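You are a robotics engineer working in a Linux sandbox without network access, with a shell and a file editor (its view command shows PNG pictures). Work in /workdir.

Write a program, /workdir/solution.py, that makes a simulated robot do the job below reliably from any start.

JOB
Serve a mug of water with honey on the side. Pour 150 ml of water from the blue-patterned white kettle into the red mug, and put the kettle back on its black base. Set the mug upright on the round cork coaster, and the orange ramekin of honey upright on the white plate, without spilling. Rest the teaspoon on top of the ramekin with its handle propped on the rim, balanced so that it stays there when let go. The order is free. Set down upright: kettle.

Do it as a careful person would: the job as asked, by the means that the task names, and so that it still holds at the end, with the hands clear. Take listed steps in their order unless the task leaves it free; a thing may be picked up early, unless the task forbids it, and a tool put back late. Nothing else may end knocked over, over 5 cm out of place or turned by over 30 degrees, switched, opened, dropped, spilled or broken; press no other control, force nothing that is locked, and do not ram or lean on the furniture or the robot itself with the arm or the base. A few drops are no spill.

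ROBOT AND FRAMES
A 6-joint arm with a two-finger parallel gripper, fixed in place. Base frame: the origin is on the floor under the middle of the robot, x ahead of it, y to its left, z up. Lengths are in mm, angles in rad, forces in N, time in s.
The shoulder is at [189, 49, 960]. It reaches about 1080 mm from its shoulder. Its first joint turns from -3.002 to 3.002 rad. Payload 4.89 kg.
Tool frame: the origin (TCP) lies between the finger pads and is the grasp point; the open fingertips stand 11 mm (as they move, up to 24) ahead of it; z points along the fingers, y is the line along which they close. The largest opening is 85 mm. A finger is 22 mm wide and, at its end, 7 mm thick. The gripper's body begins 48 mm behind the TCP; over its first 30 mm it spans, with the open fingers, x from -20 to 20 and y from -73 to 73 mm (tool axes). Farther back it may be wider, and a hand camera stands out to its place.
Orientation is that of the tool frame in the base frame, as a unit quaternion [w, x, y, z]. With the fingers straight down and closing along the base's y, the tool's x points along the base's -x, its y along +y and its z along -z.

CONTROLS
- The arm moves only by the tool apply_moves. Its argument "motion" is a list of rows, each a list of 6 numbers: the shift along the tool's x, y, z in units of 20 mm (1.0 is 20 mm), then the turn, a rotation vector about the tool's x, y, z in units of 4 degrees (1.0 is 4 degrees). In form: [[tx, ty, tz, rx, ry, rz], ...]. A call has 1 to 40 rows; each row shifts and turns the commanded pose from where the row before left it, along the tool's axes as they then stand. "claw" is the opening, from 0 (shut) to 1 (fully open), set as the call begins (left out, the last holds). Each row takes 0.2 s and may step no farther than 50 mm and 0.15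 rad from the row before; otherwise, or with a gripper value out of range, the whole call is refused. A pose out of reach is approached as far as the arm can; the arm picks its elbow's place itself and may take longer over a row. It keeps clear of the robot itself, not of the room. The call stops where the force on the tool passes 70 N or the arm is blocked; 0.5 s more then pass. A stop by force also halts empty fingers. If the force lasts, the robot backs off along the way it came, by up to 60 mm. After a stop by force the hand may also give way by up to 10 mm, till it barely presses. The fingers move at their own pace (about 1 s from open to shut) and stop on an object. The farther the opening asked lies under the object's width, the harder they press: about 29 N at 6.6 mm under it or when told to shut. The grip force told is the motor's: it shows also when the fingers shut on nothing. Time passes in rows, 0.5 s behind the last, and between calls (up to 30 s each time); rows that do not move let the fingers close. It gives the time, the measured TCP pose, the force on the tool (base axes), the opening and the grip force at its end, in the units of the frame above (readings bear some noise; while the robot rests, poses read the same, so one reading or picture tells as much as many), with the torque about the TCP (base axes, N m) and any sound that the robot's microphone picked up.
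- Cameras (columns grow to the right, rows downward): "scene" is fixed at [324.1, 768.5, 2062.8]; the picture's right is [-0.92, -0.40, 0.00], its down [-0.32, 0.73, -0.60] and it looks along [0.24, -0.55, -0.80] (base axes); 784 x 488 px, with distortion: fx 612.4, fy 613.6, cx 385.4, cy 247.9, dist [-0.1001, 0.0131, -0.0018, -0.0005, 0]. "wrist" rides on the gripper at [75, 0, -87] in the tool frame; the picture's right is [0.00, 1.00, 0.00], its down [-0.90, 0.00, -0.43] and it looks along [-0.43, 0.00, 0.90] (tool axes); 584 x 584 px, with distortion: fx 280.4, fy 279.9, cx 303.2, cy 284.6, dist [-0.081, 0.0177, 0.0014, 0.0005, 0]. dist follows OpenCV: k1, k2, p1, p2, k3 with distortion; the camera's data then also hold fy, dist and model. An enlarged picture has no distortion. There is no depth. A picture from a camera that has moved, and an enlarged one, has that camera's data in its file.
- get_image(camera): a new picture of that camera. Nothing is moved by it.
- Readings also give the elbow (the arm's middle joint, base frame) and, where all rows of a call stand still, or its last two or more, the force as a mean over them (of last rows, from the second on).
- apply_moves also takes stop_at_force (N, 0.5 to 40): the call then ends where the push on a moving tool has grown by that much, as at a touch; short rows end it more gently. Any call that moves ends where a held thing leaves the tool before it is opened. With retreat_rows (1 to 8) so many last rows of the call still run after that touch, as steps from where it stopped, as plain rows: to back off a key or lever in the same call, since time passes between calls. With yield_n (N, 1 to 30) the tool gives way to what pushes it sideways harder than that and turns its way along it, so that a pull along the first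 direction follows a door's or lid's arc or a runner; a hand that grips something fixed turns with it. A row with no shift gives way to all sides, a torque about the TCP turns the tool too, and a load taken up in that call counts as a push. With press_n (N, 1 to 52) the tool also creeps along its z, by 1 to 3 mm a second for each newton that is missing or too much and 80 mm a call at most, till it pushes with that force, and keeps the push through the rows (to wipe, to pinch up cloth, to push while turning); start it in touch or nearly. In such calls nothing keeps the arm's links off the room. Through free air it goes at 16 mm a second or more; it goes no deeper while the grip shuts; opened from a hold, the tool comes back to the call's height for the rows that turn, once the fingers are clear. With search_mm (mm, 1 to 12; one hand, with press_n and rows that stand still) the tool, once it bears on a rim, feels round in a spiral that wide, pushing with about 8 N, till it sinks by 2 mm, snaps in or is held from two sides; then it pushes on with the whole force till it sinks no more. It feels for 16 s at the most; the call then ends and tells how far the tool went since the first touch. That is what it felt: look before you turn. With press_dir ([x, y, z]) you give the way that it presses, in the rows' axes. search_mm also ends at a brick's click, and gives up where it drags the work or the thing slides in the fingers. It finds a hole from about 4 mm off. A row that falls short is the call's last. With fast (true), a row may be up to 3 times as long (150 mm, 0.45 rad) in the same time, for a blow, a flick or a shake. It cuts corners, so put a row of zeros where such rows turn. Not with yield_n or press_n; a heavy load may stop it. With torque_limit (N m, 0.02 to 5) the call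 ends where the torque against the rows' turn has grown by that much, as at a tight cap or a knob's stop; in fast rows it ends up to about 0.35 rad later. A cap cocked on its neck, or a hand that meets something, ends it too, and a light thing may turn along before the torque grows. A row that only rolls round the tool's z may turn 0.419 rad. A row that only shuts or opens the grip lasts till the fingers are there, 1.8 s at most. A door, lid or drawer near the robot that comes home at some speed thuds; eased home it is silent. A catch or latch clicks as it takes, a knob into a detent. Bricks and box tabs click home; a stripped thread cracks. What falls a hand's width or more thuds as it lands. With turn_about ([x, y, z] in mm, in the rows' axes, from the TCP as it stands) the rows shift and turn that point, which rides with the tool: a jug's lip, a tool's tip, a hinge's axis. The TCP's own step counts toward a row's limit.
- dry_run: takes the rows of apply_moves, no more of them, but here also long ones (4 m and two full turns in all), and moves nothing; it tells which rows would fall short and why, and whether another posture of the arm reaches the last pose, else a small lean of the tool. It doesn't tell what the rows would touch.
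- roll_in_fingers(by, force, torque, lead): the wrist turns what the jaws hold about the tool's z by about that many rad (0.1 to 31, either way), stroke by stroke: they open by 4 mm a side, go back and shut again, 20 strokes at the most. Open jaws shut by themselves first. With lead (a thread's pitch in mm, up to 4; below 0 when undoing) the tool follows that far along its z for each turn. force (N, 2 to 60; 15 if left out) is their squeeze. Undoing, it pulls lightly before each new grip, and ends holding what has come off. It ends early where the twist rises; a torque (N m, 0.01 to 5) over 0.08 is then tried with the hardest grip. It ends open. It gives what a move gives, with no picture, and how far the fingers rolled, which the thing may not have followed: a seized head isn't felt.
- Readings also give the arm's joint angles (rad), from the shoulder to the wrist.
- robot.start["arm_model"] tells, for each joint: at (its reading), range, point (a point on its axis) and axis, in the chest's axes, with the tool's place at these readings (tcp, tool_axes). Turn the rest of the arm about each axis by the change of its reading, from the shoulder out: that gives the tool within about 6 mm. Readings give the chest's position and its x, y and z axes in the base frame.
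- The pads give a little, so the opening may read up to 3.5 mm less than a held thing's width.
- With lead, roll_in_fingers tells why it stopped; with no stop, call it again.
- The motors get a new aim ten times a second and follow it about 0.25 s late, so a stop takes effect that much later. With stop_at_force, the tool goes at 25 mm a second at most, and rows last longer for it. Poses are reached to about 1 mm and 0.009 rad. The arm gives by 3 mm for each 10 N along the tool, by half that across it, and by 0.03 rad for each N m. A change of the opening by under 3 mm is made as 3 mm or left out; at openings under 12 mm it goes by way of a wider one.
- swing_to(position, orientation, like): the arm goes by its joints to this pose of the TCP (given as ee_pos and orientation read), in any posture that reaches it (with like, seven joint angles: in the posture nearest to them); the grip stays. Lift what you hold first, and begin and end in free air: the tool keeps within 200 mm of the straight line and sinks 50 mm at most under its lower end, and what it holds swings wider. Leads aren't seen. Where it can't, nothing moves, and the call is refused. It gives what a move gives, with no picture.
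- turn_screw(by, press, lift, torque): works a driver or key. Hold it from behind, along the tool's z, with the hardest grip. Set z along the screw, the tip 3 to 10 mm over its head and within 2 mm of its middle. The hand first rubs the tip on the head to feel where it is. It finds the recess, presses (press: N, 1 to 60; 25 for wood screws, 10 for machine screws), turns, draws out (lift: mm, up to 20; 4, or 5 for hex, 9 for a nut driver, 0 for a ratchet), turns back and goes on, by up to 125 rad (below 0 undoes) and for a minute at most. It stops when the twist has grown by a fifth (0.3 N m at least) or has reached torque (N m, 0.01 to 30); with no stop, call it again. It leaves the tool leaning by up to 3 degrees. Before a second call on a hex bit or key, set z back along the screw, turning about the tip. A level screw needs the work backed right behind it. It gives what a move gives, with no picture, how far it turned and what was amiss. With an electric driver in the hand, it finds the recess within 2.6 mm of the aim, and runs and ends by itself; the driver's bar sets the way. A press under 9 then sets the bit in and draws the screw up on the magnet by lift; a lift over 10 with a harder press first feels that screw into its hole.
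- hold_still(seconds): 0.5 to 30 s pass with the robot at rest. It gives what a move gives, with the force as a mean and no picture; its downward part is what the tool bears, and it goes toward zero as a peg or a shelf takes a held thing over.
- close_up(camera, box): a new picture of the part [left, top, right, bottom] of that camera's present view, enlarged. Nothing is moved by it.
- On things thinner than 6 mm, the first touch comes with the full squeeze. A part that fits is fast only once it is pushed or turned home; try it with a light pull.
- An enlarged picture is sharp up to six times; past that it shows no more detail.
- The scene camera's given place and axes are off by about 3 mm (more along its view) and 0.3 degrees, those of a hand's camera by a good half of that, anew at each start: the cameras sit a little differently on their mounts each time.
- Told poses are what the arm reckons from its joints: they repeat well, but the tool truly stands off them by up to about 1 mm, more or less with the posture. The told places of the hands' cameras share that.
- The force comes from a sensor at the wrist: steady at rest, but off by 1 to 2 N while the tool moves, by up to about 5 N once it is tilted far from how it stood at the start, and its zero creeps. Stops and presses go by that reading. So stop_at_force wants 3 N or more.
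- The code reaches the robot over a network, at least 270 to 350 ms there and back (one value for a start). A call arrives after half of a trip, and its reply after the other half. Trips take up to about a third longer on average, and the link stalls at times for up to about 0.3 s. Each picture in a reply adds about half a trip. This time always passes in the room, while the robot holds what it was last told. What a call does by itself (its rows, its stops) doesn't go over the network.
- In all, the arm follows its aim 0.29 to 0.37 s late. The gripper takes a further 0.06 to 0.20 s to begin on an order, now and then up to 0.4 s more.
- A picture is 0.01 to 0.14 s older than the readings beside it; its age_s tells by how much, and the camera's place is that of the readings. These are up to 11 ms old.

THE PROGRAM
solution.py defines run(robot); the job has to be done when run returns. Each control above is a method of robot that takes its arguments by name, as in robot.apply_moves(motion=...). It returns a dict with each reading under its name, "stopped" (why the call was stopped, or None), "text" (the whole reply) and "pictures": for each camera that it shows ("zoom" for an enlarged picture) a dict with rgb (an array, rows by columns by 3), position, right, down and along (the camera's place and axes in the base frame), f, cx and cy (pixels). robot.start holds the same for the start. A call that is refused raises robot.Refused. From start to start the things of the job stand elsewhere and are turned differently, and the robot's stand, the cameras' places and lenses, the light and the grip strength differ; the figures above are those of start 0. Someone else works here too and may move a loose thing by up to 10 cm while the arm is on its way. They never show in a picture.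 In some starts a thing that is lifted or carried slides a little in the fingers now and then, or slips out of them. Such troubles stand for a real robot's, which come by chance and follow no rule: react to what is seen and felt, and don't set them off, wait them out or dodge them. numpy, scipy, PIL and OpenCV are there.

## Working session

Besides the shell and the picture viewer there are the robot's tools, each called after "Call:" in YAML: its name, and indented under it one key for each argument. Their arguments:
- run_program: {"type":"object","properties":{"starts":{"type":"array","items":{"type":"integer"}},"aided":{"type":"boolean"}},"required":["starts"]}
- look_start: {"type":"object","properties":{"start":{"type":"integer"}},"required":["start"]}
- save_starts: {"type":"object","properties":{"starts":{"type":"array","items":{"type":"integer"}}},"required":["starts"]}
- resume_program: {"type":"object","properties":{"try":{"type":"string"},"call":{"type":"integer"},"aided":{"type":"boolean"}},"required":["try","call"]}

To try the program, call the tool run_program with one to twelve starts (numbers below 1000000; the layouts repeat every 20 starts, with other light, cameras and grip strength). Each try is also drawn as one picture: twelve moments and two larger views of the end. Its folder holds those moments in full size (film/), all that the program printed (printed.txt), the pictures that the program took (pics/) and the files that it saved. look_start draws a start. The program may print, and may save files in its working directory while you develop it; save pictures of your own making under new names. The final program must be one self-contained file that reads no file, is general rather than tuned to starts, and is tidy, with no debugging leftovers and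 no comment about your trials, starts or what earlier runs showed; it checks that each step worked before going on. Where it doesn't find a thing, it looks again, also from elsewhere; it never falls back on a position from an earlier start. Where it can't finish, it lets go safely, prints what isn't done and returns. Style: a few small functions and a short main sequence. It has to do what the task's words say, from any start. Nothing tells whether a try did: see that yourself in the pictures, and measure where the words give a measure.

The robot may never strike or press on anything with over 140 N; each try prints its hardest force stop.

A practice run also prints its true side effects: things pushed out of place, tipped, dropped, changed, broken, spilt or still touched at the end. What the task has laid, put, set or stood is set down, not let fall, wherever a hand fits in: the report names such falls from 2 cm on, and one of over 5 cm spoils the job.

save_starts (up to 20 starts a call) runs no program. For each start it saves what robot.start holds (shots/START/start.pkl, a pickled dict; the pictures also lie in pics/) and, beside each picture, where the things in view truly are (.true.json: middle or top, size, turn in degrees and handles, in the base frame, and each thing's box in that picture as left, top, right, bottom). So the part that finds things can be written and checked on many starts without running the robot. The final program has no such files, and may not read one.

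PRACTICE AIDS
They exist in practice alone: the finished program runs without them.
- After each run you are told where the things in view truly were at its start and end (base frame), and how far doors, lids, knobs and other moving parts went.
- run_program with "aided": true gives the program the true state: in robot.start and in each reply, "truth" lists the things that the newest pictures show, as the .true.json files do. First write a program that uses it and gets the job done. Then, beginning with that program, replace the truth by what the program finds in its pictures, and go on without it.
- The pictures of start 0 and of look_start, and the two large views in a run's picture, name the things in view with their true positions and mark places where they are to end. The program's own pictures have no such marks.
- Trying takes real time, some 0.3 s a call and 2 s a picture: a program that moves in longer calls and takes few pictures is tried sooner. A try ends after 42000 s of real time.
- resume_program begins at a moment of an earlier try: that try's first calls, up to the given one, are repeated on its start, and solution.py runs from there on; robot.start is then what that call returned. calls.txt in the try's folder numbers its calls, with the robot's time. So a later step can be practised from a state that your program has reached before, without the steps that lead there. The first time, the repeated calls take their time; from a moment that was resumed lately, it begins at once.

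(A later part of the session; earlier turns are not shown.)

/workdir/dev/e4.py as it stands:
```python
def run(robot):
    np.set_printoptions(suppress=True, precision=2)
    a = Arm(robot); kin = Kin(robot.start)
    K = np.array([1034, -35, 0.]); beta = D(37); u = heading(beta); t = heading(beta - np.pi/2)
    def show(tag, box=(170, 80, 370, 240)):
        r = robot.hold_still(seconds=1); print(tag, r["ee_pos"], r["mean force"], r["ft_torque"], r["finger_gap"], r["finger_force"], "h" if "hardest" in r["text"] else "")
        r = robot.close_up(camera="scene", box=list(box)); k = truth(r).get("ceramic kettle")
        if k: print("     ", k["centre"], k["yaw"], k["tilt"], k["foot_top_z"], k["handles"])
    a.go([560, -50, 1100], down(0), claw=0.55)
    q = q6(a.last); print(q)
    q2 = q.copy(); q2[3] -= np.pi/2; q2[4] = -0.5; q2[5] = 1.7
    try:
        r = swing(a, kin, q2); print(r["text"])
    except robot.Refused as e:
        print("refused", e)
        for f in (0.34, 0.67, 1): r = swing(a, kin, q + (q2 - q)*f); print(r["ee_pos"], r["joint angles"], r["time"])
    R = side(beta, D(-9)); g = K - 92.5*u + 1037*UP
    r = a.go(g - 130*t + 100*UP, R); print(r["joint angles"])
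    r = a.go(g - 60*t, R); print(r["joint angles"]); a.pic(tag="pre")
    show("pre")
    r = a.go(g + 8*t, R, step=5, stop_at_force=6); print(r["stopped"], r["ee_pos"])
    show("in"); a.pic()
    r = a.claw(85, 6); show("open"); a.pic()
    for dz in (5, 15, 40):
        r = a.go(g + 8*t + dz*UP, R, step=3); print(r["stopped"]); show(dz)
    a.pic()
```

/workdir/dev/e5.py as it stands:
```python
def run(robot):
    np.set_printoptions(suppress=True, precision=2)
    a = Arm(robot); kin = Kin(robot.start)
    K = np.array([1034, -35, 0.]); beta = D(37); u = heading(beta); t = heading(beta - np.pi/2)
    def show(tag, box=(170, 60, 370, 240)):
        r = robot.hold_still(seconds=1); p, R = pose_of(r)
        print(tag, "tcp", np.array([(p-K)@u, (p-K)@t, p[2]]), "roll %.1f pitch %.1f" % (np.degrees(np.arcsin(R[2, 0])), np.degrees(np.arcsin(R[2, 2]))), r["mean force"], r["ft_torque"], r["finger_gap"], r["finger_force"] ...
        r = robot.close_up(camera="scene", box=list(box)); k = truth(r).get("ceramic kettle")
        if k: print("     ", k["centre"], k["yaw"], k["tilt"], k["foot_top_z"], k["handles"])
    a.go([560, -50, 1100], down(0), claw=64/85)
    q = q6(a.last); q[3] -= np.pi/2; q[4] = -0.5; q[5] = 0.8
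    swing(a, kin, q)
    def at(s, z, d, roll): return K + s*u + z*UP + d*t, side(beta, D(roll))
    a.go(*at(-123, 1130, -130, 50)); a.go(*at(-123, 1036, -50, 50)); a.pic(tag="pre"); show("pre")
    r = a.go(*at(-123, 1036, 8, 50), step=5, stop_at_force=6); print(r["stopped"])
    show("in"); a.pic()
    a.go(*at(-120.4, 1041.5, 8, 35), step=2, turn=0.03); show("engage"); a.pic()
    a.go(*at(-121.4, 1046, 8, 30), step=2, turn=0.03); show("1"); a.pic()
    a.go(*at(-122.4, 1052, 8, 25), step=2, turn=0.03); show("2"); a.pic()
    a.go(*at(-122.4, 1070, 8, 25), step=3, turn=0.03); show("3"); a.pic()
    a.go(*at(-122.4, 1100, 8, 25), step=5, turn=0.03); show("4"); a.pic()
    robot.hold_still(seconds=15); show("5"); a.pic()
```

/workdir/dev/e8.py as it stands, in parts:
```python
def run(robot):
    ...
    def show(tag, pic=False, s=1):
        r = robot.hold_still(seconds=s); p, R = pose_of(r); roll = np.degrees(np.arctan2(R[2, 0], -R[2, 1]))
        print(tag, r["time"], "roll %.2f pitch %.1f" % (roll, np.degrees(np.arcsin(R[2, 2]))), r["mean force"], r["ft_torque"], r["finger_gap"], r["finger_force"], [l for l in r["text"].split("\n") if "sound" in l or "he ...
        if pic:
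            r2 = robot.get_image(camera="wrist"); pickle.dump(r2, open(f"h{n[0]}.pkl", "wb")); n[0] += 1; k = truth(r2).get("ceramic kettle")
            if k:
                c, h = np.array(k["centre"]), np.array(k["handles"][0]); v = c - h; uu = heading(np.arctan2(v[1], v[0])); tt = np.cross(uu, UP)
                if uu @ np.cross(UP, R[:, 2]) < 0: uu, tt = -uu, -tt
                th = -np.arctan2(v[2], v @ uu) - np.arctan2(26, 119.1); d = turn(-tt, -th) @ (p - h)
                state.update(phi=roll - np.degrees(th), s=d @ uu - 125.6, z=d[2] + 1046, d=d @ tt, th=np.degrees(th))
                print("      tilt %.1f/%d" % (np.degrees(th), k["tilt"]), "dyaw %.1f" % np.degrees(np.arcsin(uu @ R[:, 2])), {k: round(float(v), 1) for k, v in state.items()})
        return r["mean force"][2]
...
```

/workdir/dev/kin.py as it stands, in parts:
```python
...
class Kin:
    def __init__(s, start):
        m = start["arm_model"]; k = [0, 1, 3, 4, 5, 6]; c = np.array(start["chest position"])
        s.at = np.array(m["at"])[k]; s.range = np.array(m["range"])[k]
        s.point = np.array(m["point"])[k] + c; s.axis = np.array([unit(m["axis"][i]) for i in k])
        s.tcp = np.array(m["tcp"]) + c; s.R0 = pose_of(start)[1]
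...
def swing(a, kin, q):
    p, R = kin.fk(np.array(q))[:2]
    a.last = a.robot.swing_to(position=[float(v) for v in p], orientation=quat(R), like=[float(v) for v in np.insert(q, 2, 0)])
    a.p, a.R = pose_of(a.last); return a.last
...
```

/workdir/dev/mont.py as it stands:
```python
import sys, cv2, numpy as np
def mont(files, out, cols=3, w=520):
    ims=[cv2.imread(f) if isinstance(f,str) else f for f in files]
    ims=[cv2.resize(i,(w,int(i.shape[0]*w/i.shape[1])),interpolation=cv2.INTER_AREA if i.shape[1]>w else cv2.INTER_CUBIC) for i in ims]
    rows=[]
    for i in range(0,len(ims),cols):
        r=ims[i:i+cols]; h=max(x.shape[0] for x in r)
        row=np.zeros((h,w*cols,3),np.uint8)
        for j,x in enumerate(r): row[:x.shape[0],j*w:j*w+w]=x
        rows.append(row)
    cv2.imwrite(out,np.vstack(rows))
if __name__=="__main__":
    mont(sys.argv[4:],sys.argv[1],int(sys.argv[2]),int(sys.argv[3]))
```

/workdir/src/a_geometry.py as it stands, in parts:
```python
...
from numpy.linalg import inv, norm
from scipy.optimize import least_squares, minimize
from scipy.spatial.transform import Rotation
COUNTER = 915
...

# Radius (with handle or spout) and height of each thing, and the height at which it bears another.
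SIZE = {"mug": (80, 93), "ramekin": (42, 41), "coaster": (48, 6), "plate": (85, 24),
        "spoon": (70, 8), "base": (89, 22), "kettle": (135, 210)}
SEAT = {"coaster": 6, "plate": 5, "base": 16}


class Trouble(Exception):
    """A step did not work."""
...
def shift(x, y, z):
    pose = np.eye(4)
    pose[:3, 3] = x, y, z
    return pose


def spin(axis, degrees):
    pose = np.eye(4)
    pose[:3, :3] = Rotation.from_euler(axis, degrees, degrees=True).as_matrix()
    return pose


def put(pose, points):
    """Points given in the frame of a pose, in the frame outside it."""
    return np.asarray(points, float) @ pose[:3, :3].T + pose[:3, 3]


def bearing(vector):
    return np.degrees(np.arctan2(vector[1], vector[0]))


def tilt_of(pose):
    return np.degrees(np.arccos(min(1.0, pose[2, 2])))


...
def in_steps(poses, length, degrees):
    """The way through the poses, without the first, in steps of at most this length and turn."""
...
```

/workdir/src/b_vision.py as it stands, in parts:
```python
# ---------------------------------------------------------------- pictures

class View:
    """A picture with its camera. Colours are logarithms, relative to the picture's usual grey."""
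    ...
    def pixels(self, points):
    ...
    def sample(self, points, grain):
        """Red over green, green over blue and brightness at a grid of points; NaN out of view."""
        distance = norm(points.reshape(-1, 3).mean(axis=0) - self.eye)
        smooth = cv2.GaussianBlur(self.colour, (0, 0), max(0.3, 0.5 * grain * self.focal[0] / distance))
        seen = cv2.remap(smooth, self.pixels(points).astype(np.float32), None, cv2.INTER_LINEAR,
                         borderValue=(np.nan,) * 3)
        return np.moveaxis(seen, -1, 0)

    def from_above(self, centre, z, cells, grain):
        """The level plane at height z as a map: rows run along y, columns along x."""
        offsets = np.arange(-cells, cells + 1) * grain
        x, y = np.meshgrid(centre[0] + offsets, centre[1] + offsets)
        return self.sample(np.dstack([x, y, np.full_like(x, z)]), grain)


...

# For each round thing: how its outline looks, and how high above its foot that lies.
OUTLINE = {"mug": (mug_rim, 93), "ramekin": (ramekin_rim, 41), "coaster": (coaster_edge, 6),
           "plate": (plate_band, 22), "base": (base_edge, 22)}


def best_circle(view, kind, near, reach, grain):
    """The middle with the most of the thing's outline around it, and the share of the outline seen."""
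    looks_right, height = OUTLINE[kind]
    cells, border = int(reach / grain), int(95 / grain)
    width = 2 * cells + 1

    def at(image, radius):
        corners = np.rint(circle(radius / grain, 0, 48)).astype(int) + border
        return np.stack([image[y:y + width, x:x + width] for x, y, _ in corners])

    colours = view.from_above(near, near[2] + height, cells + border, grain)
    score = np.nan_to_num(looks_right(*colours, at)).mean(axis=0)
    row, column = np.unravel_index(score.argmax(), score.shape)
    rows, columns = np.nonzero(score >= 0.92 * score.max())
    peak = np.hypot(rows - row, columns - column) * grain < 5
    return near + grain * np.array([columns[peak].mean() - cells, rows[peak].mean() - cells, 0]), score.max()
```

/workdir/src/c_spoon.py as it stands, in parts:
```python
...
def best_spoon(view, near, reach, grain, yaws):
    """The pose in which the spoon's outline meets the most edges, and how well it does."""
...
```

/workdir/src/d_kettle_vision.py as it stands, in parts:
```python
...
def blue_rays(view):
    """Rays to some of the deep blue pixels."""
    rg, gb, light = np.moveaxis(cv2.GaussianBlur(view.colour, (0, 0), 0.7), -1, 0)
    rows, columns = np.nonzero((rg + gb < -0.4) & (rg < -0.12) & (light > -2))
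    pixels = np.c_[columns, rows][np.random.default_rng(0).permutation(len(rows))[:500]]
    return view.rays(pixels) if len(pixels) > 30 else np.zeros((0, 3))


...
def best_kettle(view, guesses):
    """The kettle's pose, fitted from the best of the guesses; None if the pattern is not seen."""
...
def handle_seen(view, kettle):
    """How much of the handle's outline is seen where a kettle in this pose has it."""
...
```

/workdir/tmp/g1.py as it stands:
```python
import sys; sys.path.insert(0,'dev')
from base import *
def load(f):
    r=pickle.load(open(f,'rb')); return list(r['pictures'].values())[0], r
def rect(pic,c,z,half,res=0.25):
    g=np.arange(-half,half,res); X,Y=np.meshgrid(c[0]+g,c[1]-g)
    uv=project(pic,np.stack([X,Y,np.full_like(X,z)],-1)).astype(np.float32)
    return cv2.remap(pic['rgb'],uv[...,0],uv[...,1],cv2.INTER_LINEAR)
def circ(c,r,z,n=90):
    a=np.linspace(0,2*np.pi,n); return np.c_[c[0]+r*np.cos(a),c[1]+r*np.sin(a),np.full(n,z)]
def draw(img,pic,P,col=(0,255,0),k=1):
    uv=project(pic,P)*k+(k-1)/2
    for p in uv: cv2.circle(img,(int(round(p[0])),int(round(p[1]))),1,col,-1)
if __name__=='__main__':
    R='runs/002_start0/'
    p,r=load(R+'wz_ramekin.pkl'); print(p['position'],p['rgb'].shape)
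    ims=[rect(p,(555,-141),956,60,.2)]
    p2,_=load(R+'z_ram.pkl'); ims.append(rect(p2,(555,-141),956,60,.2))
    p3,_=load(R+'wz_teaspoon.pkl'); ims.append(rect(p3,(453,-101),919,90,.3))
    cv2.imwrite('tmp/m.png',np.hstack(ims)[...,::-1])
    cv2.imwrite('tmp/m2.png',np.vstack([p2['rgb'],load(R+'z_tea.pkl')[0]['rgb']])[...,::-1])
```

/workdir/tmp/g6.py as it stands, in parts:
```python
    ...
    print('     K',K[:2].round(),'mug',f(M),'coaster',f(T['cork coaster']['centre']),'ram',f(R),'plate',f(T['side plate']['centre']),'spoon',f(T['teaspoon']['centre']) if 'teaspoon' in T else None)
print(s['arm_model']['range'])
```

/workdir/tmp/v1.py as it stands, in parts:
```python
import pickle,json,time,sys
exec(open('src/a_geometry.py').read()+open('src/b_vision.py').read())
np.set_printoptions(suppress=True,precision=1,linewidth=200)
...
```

View /workdir/tmp/m.png

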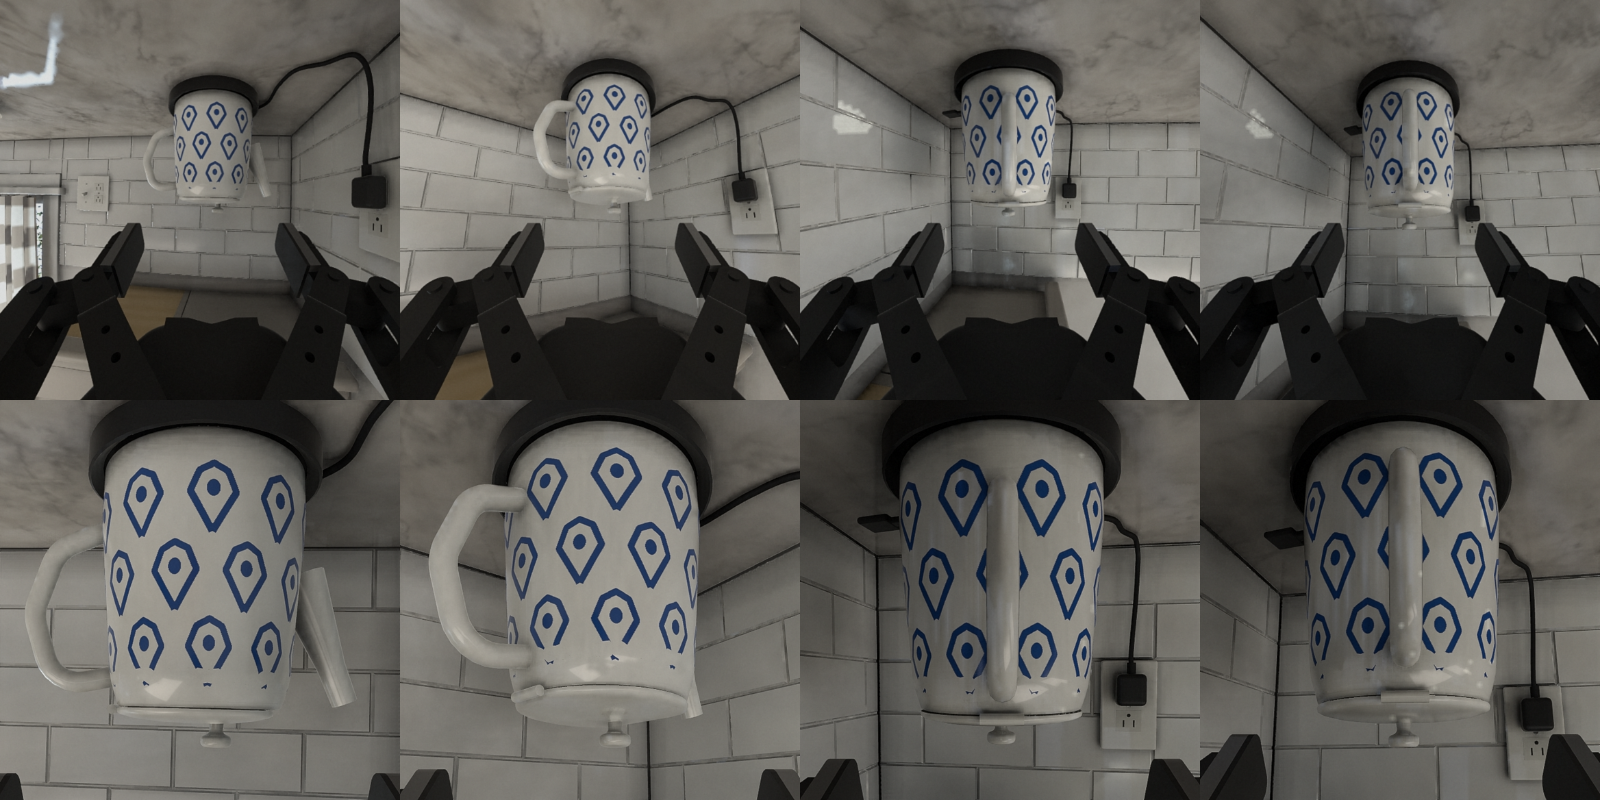

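```bash
cd /workdir && python3 tmp/g7.py | tail -5 && python3 dev/mont.py tmp/m2.png 3 560 runs/009_start0/pics/112_zoom.png runs/009_start0/pics/095_zoom.png runs/009_start0/pics/089_zoom.png; ls runs/009_start0/pics | tr '\n' ' '
```

```text
{"position": [324.1, 768.5, 2062.8], "right": [-0.9152, -0.4031, 0.0], "down": [-0.3217, 0.7305, -0.6025], "along": [0.2428, -0.5513, -0.7982], "f": 2775.0, "cx": 565.6, "cy": -308.7, "age_s": 0.126}
[593.09 333.36  36.88] [ 511.6  350.5 1139.2]
[595.4  336.39  37.24] [ 324.1  768.5 2062.8]
[595.46 336.34  37.27] [ 324.1  768.5 2062.8]
[595.39 336.34  37.28] [ 324.1  768.5 2062.8]
000_scene.json 000_scene.png 000_wrist.json 000_wrist.png 008_wrist.json 008_wrist.png 012_wrist.json 012_wrist.png 016_wrist.json 016_wrist.png 020_wrist.json 020_wrist.png 023_wrist.json 023_wrist.png 029_wrist.json 029_wrist.png 033_wrist.json 033_wrist.png 037_wrist.json 037_wrist.png 040_wrist.json 040_wrist.png 044_wrist.json 044_wrist.png 049_zoom.json 049_zoom.png 053_wrist.json 053_wrist.png 055_zoom.json 055_zoom.png 060_zoom.json 060_zoom.png 064_wrist.json 064_wrist.png 066_zoom.json 066_zoom.png 071_zoom.json 071_zoom.png 075_wrist.json 075_wrist.png 077_zoom.json 077_zoom.png 082_zoom.json 082_zoom.png 088_wrist.json 088_wrist.png 090_zoom.json 090_zoom.png 095_zoom.json 095_zoom.png 100_wrist.json 100_wrist.png 104_wrist.json 104_wrist.png 107_wrist.json 107_wrist.png 111_wrist.json 111_wrist.png 112_zoom.json 112_zoom.png [ WARN:0@0.026] global loadsave.cpp:275 findDecoder imread_('runs/009_start0/pics/089_zoom.png'): can't open/read file: check file path/integrity
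Traceback (most recent call last):
  File "/workdir/dev/mont.py", line 13, in <module>
    mont(sys.argv[4:],sys.argv[1],int(sys.argv[2]),int(sys.argv[3]))
    ~~~~^^^^^^^^^^^^^^^^^^^^^^^^^^^^^^^^^^^^^^^^^^^^^^^^^^^^^^^^^^^^
  File "/workdir/dev/mont.py", line 4, in mont
    ims=[cv2.resize(i,(w,int(i.shape[0]*w/i.shape[1])),interpolation=cv2.INTER_AREA if i.shape[1]>w else cv2.INTER_CUBIC) for i in ims]
                             ^^^^^^^
AttributeError: 'NoneType' object has no attribute 'shape'
```

View /workdir/tmp/m.png

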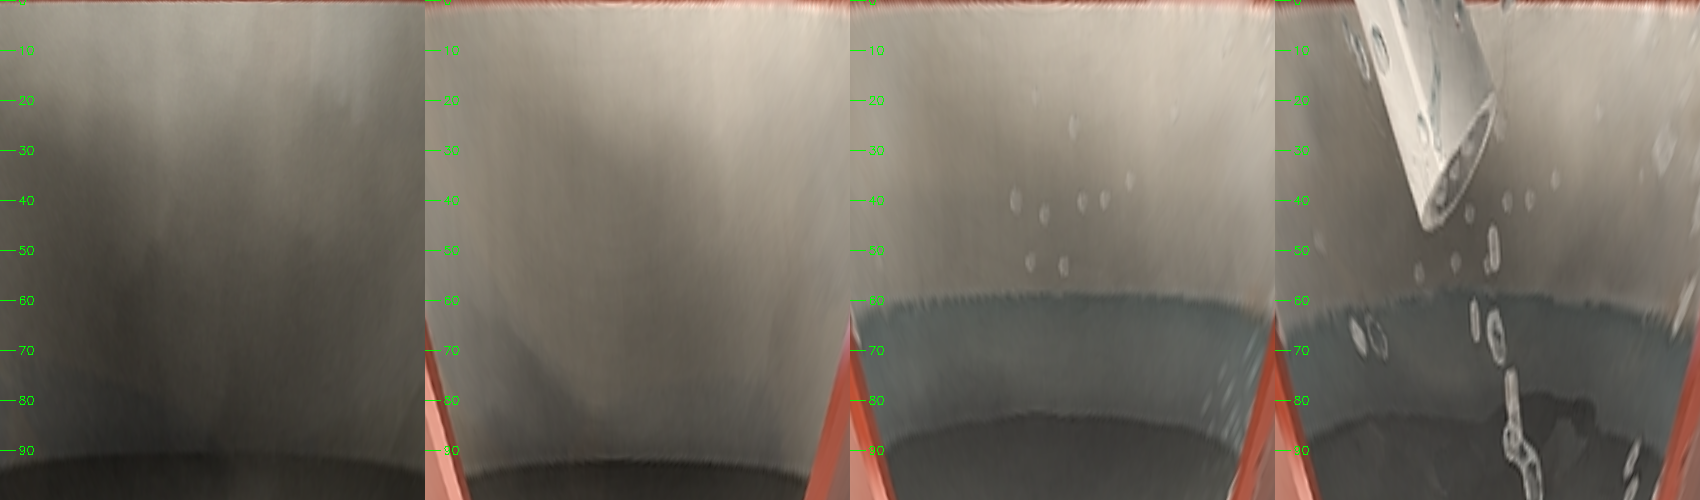

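```bash
cd /workdir && python3 - <<'EOF'
s=open('src/a_geometry.py').read()
s=s.replace('''# Radius (with handle or spout) and height of each thing, and the height at which it bears another.
SIZE = {"mug": (80, 93), "ramekin": (42, 41), "coaster": (48, 6), "plate": (85, 24),
        "spoon": (70, 8), "base": (89, 22), "kettle": (135, 210)}
SEAT = {"coaster": 6, "plate": 5, "base": 16}
''','''# Radius and height of each thing, and the height at which it bears another.
SIZE = {"mug": (40, 93), "ramekin": (42, 41), "coaster": (48, 6), "plate": (85, 22),
        "spoon": (70, 8), "base": (89, 22)}
SEAT = {"coaster": 6, "plate": 5, "base": 16, "ramekin": 41}
''')
s=s.replace('''def tilt_of(pose):''','''def raised(pose, height):
    return shift(0, 0, height) @ pose


def apart(one, other):
    """The level distance between two poses."""
    return norm(one[:2, 3] - other[:2, 3])


def outward(pose):
    """The bearing of a pose from the robot's first joint."""
    return bearing(pose[:2, 3] - [60, 0])


def tilt_of(pose):''')
s=s.replace("from scipy.optimize import least_squares, minimize","from scipy.optimize import least_squares")
open('src/a_geometry.py','w').write(s)
s=open('src/b_vision.py').read()
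s=s.replace('''# For each round thing: how its outline looks, and how high above its foot that lies.
OUTLINE = {"mug": (mug_rim, 93), "ramekin": (ramekin_rim, 41), "coaster": (coaster_edge, 6),
           "plate": (plate_band, 22), "base": (base_edge, 22)}
''','''OUTLINE = {"mug": mug_rim, "ramekin": ramekin_rim, "coaster": coaster_edge, "plate": plate_band, "base": base_edge}
''')
s=s.replace('''    """The middle with the most of the thing's outline around it, and the share of the outline seen."""
    looks_right, height = OUTLINE[kind]
''','''    """The place with the most of the thing's outline around it, and the share of the outline seen."""
''')
s=s.replace('''    colours = view.from_above(near, near[2] + height, cells + border, grain)
    score = np.nan_to_num(looks_right(*colours, at)).mean(axis=0)''','''    colours = view.from_above(near, near[2] + SIZE[kind][1], cells + border, grain)
    score = np.nan_to_num(OUTLINE[kind](*colours, at)).mean(axis=0)''')
s=s.replace('''    return near + grain * np.array([columns[peak].mean() - cells, rows[peak].mean() - cells, 0]), score.max()
''','''    place = near + grain * np.array([columns[peak].mean() - cells, rows[peak].mean() - cells, 0])
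    return shift(*place), score.max()


def mug_turn(view, mug):
    """The bearing of the mug's handle: where there is most red beside the mug; else behind it."""
    turns = bearing(mug[:3, 3] - view.eye) + np.arange(0, 360, 10)
    points = np.array([put(mug @ spin("z", turn), [(52, 0, 80), (62, 0, 78), (70, 0, 70), (76, 0, 58)])
                       for turn in turns])
    rg, gb, _ = view.sample(points, 2)
    ways = np.linspace(points, view.eye, 120) - mug[:3, 3]
    by_body = ((norm(ways[..., :2], axis=-1) < 44) & (ways[..., 2] < 96)).any(axis=0)
    beyond = np.linspace(points, 2 * points - view.eye, 120) - mug[:3, 3]
    by_body |= ((norm(beyond[..., :2], axis=-1) < 44) & (beyond[..., 2] > 0)).any(axis=0)
    red = ((rg - gb > 0.15) & (rg > 0.3) & ~by_body).sum(axis=1)
    red = 2 * red + np.roll(red, 1) + np.roll(red, -1)
    return turns[red.argmax()]


def water_in(view, mug):
    """The water in the mug in ml, from the blue-grey band on its far wall; 0 if none is seen."""
    depths = np.arange(-10, 84, 0.25)
    far = shift(*mug[:3, 3]) @ spin("z", bearing(mug[:3, 3] - view.eye))
    wall = np.stack([put(far @ spin("z", turn), [(36.4, 0, 93 - depth) for depth in depths])
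                     for turn in range(-20, 21, 2)], axis=1)
    rg, gb, _ = np.median(np.nan_to_num(view.sample(wall, 0.5)), axis=2)
    step = np.r_[-np.ones(8), 0, np.ones(8)] / 8
    rim = np.convolve(rg, step, "same")[:80].argmax()
    band = np.convolve(rg + gb, step, "same") * (depths > depths[rim] + 8) * (depths < 81)
    return 4.14 * (89.3 - depths[band.argmax()] + depths[rim]) if band.max() > 0.08 else 0
''')
open('src/b_vision.py','w').write(s)
EOF
cat > src/e_arm.py <<'EOF'


# ---------------------------------------------------------------- the arm

JOINTS = [0, 1, 3, 4, 5, 6]
CAMERA = np.array([75, 0, -87])
HUB = shift(560, -50, 1130) @ spin("y", 180)

# The hand and the tall things as balls (x, y, z, radius).
HAND = np.array([(75, 0, -90, 28), (-45, 0, -105, 28), (0, 40, -55, 26), (0, -40, -55, 26)])
FINGERS = np.array([(0, 0, 0, 24)])
BALLS = {"mug": [(0, 0, 70, 46), (0, 0, 35, 42), (55, 0, 55, 30)],
         "ramekin": [(0, 0, 25, 43)],
         "spoon": [(55, 0, 5, 14), (-60, 0, 5, 10)],
         "kettle": [(0, 0, 45, 88), (0, 0, 135, 80), (-95, 0, 110, 48), (95, 0, 75, 22), (120, 0, 160, 16)]}

# The kitchen as boxes, from the kettle's base in its corner: x to the left wall, y away from the right one.
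FAR = 3000
ROOM = np.array([((-415, -FAR, 0), (FAR, FAR, COUNTER)),        # left counter
                 ((-FAR, -FAR, 0), (FAR, 425, COUNTER)),        # right counter
                 ((225, -FAR, 0), (FAR, FAR, FAR)),             # left wall
                 ((-FAR, -FAR, 0), (FAR, -205, FAR)),           # right wall
                 ((-380, -FAR, 1355), (FAR, 120, FAR)),         # wall cabinet
                 ((-FAR, -FAR, 1080), (-430, -120, FAR)),       # curtains
                 ((-1050, -FAR, 900), (-880, 110, 1400))])      # tap


def balls_at(pose, balls):
    balls = np.array(balls, float)
    return np.c_[put(pose, balls[:, :3]), balls[:, 3]]


class Arm:
    """The robot, with what it knows of the room and of the things in it."""

    def __init__(self, robot):
        self.robot = robot
        self.note(robot.start)
        self.zero, self.limits, self.points, self.axes = (
            np.array(robot.start["arm_model"][key])[JOINTS] for key in ("at", "range", "point", "axis"))
        self.points = self.points + robot.start["chest position"]
        self.tool = self.pose
        self.room = None        # the frame of ROOM
        self.things = {}        # where each thing was last seen or put
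        self.held = None        # the name of the thing in the hand
        self.in_hand = None     # its pose in the tool frame

    def note(self, reading):
        w, x, y, z = reading["orientation"]
        self.pose = shift(*reading["ee_pos"])
        self.pose[:3, :3] = Rotation.from_quat([x, y, z, w]).as_matrix()
        self.joints = np.array(reading["joint angles"])[JOINTS]
        self.gap = reading["finger_gap"]
        self.stopped = reading["stopped"]

    def links(self, joints):
        """The tool's pose at these joint angles, and a point and the axis of each joint."""
        turns = Rotation.from_rotvec(self.axes * (joints - self.zero)[:, None]).as_matrix()
        pose, points, axes = np.eye(4), [], []
        for point, axis, turn in zip(self.points, self.axes, turns):
            points.append(put(pose, point))
            axes.append(pose[:3, :3] @ axis)
            step = shift(*(point - turn @ point))
            step[:3, :3] = turn
            pose = pose @ step
        return pose @ self.tool, np.array(points), np.array(axes)

    def solve(self, goal, joints):
        """The nearby joint angles for a pose; None near a joint's limit or a singular posture."""
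        for _ in range(12):
            pose, points, axes = self.links(joints)
            error = np.r_[goal[:3, 3] - pose[:3, 3], 300 * Rotation.from_matrix(goal[:3, :3] @ pose[:3, :3].T).as_rotvec()]
            if norm(error) < 1:
                inside = (self.limits[:, 0] + 0.1 < joints).all() and (joints < self.limits[:, 1] - 0.1).all()
                return joints if inside and joints[2] > 0.3 and abs(np.sin(joints[4])) > 0.2 else None
            slopes = np.c_[np.cross(axes, pose[:3, 3] - points), 300 * axes].T
            joints = joints + np.clip(np.linalg.lstsq(slopes, error, rcond=None)[0], -0.4, 0.4)
        return None

    def gaps(self, joints, touching):
        """The least distance of the arm, with its load, from each part of the room and each tall thing."""
        pose, (_, shoulder, elbow, wrist1, wrist2, _), axes = self.links(joints)
        side, wrist3 = axes[1], put(pose, [0, 0, -242])
        rods = [(shoulder, elbow + 131 * side, 58), (elbow + 140 * side, elbow, 65), (elbow, wrist1, 45),
                (wrist1 - 20 * side, wrist2, 46), (wrist2 + 25 * axes[4], wrist3, 46),
                (put(pose, [0, 0, -262]), put(pose, [0, 0, -90]), 46)]
        arm = np.vstack([np.linspace([*a, r], [*b, r], 6) for a, b, r in rods] + [balls_at(pose, HAND)])
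        load = [balls_at(pose @ self.in_hand, BALLS[self.held])] if self.held else []
        own = np.vstack([arm, balls_at(pose, FINGERS), *load])[:, None]
        inside = put(inv(self.room), own[..., :3])
        room = norm(inside - np.clip(inside, ROOM[:, 0], ROOM[:, 1]), axis=2) - own[..., 3]
        room[len(arm):, :2] = np.inf    # fingers and load may come down to the counter
        gaps = list(room.min(axis=0))
        for name in self.things.keys() & BALLS.keys() - {self.held, touching}:
            other = balls_at(self.things[name], BALLS[name])
            gaps.append((norm(own[..., :3] - other[:, :3], axis=2) - own[..., 3] - other[:, 3]).min())
        return np.array(gaps)

    def risk(self, route, then, touching):
        """How much closer than 20 mm to things a route comes, with the poses that are to follow it."""
        joints, worst = self.joints, 0
        for poses, spared in (([self.pose, *route], None), ([route[-1], *then], touching)):
            for pose in in_steps(poses, 40, 10):
                joints = self.solve(pose, joints)
                if joints is None:
                    return np.inf
                worst = max(worst, norm(np.maximum(20 - self.gaps(joints, spared), 0)))
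        return worst

    def travel(self, options, touching=None, speed=200, **extra):
        """Go by a clear route to the first pose of one of the options, and return that option.

        An option is a list of poses to be taken in turn. Earlier options are preferred.
        """
        best = (np.inf,)
        for rank, (goal, *then) in enumerate(options):
            top = max(self.pose[2, 3], goal[2, 3])
            routes = [[goal]] + [[raised(pose, top + rise - pose[2, 3]) for pose in (self.pose, goal)] + [goal]
                                 for rise in (0, 70, 140)]
            for detour, route in enumerate(routes):
                if 0.1 * rank + detour < best[0]:
                    cost = self.risk(route, then, touching) + 0.1 * rank + detour
                    best = min(best, (cost, route, [goal, *then]), key=lambda choice: choice[0])
        if best[0] > 35:
            raise Trouble("there is no clear way")
        self.move(*best[1], speed=speed, **extra)
        return best[2]

    def move(self, *poses, speed=100, turn=30, gap=None, touch=None):
        """Go straight through the poses at so many mm and degrees a second, or till a touch of so many N."""
        way = [self.pose, *in_steps([self.pose, *poses], speed / 5, turn / 5)]
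        steps = [inv(a) @ b for a, b in zip(way, way[1:])]
        rows = np.array([[*step[:3, 3] / 20, *Rotation.from_matrix(step[:3, :3]).as_rotvec(degrees=True) / 4]
                         for step in steps]).tolist()
        options = ({} if gap is None else {"claw": gap / 85}) | ({"stop_at_force": touch} if touch else {})
        for first in range(0, len(rows), 40):
            self.note(self.robot.apply_moves(motion=rows[first:first + 40], **options))
            if self.stopped:
                break
        if not touch and (self.stopped or norm(self.pose[:3, 3] - poses[-1][:3, 3]) > 12):
            raise Trouble(f"the arm fell short: {self.stopped}")

    def grip(self, gap):
        self.note(self.robot.apply_moves(motion=[[0] * 6] * 4, claw=gap / 85))

    def swing(self, joints):
        """Change the arm's posture, in free air."""
        pose = self.links(joints)[0]
        x, y, z, w = Rotation.from_matrix(pose[:3, :3]).as_quat().tolist()
        self.note(self.robot.swing_to(position=pose[:3, 3].tolist(), orientation=[w, x, y, z],
                                      like=np.insert(joints, 2, 0).tolist()))

    def weigh(self, seconds):
        """The load on the wrist as ml of water, and the time."""
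        reading = self.robot.hold_still(seconds=seconds)
        self.note(reading)
        return -102 * reading["mean force"][2], reading["time"]

    def look(self, camera="wrist"):
        return View(self.robot.get_image(camera=camera)["pictures"][camera])

    def enlarge(self, view, point, radius, camera="wrist"):
        """A new picture of the part of a view around a point."""
        size = view.colour.shape[1::-1]
        half = min(1.2 * radius * view.focal[0] / norm(point - view.eye), min(size) / 2)
        middle = np.clip(view.pixels(point), half, np.subtract(size, half))
        box = np.r_[middle - half, middle + half].astype(int).tolist()
        return View(self.robot.close_up(camera=camera, box=box)["pictures"]["zoom"], view.grey)
EOF
cat > src/f_find.py <<'EOF'


# ---------------------------------------------------------------- finding things

LEAST_SCORE = {"mug": 0.3, "ramekin": 0.25, "coaster": 0.25, "plate": 0.3, "base": 0.3, "spoon": 0.52}

# Places in the room's frame from which the hand's camera covers the counter.
SWEEP = [(-480, 250), (-230, 430), (-450, -10), (-200, 150), (20, 560), (40, 300), (-230, 680)]


def spot(view, name, near, reach):
    """The thing's pose within reach of a place, if the picture shows it there."""
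    if name == "spoon":
        pose, _ = best_spoon(view, near[:3, 3], reach, 1.5, range(0, 360, 3))
        pose, score = best_spoon(view, pose[:3, 3], 4, 0.5, bearing(pose[:, 0]) + np.arange(-4, 4.1, 0.5))
    else:
        pose, _ = best_circle(view, name, near[:3, 3], reach, 1.5)
        pose, score = best_circle(view, name, pose[:3, 3], 5, 0.5)
    return pose if score > LEAST_SCORE[name] else None


def look_at(arm, name, near, reach=150, slant=8):
    """Bring the hand's camera over a place, so many degrees off the vertical, and look for the thing."""
    top = raised(near, SIZE[name][1])
    arm.travel([shift(*top[:3, 3]) @ spin("z", outward(top) + turn) @ spin("y", 180 - slant - pitch)
                @ shift(0, 0, -distance) @ spin("y", 8) @ shift(*-CAMERA)]
               for pitch, distance, turn in product((0, 20, 40), (290, 230), (0, 40, -40)))
    view = arm.look()
    pose = spot(view, name, near, reach)
    if pose is not None and name == "mug":
        pose = pose @ spin("z", mug_turn(view, pose))
    return pose


def scene_guess(view, name):
    return best_circle(view, name, np.array([680, 0, COUNTER]), 480, 2)[0]


def places_to_look(arm, name):
    """Where the thing was last seen, where the scene camera has it, and then everywhere."""
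    if name in arm.things:
        yield arm.things[name]
    if name in OUTLINE:
        yield scene_guess(arm.look("scene"), name)
    for x, y in SWEEP:
        yield arm.room @ shift(x, y, COUNTER)


def find(arm, name):
    for near in places_to_look(arm, name):
        pose = look_at(arm, name, near)
        if pose is not None and apart(pose, near) > 50:
            pose = look_at(arm, name, pose, reach=30)
        if pose is not None:
            arm.things[name] = pose
            return pose
    raise Trouble(f"the {name} is not to be seen")


def standing(kettle):
    """The nearest pose in which the kettle is upright at the height of its base."""
    return shift(*kettle[:2, 3], COUNTER + SEAT["base"]) @ spin("z", bearing(kettle[:, 0]))


def spot_kettle(arm):
    """The kettle's pose, if the hand's camera shows its pattern and its handle."""
    view = arm.look()
    rays = blue_rays(view)
    if not len(rays):
        return None
    ray = rays[(rays @ rays.T > 0.99).sum(axis=0).argmax()]
    ray = np.median(rays[rays @ ray > 0.97], axis=0)
    view = arm.enlarge(view, view.eye + 500 * ray, 170)
    kettle = best_kettle(view, [standing(shift(*(view.eye + distance * ray))) @ spin("z", turn)
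                                for distance, turn in product(range(400, 800, 50), (0, 12, 24))])
    if kettle is None:
        return None
    turns = [kettle @ spin("z", turn) for turn in range(0, 360, 36)]
    turns = [pose for pose in turns if pose[:3, 0] @ ray > -0.7]
    *_, (second, _), (best, pose) = sorted(((handle_seen(view, pose), pose) for pose in turns), key=lambda p: p[0])
    return standing(pose) if best > max(0.3, 1.25 * second) else None


def find_kettle(arm):
    """Find the kettle, and with it the corner of the room."""
    for y, turn in ((0, 0), (200, -20), (-150, 15), (0, 45), (0, -45)):
        pose = shift(0, y, 0) @ HUB @ spin("z", -turn) @ spin("y", -60)
        arm.move(pose, speed=200, gap=30) if arm.room is None else arm.travel([[pose]])
        kettle = spot_kettle(arm)
        if kettle is not None:
            arm.things["kettle"] = kettle
            arm.room = shift(*kettle[:2, 3], 0) @ spin("z", 45)
            return
    raise Trouble("the kettle is not to be seen")
EOF
```

```text
(no output)
```

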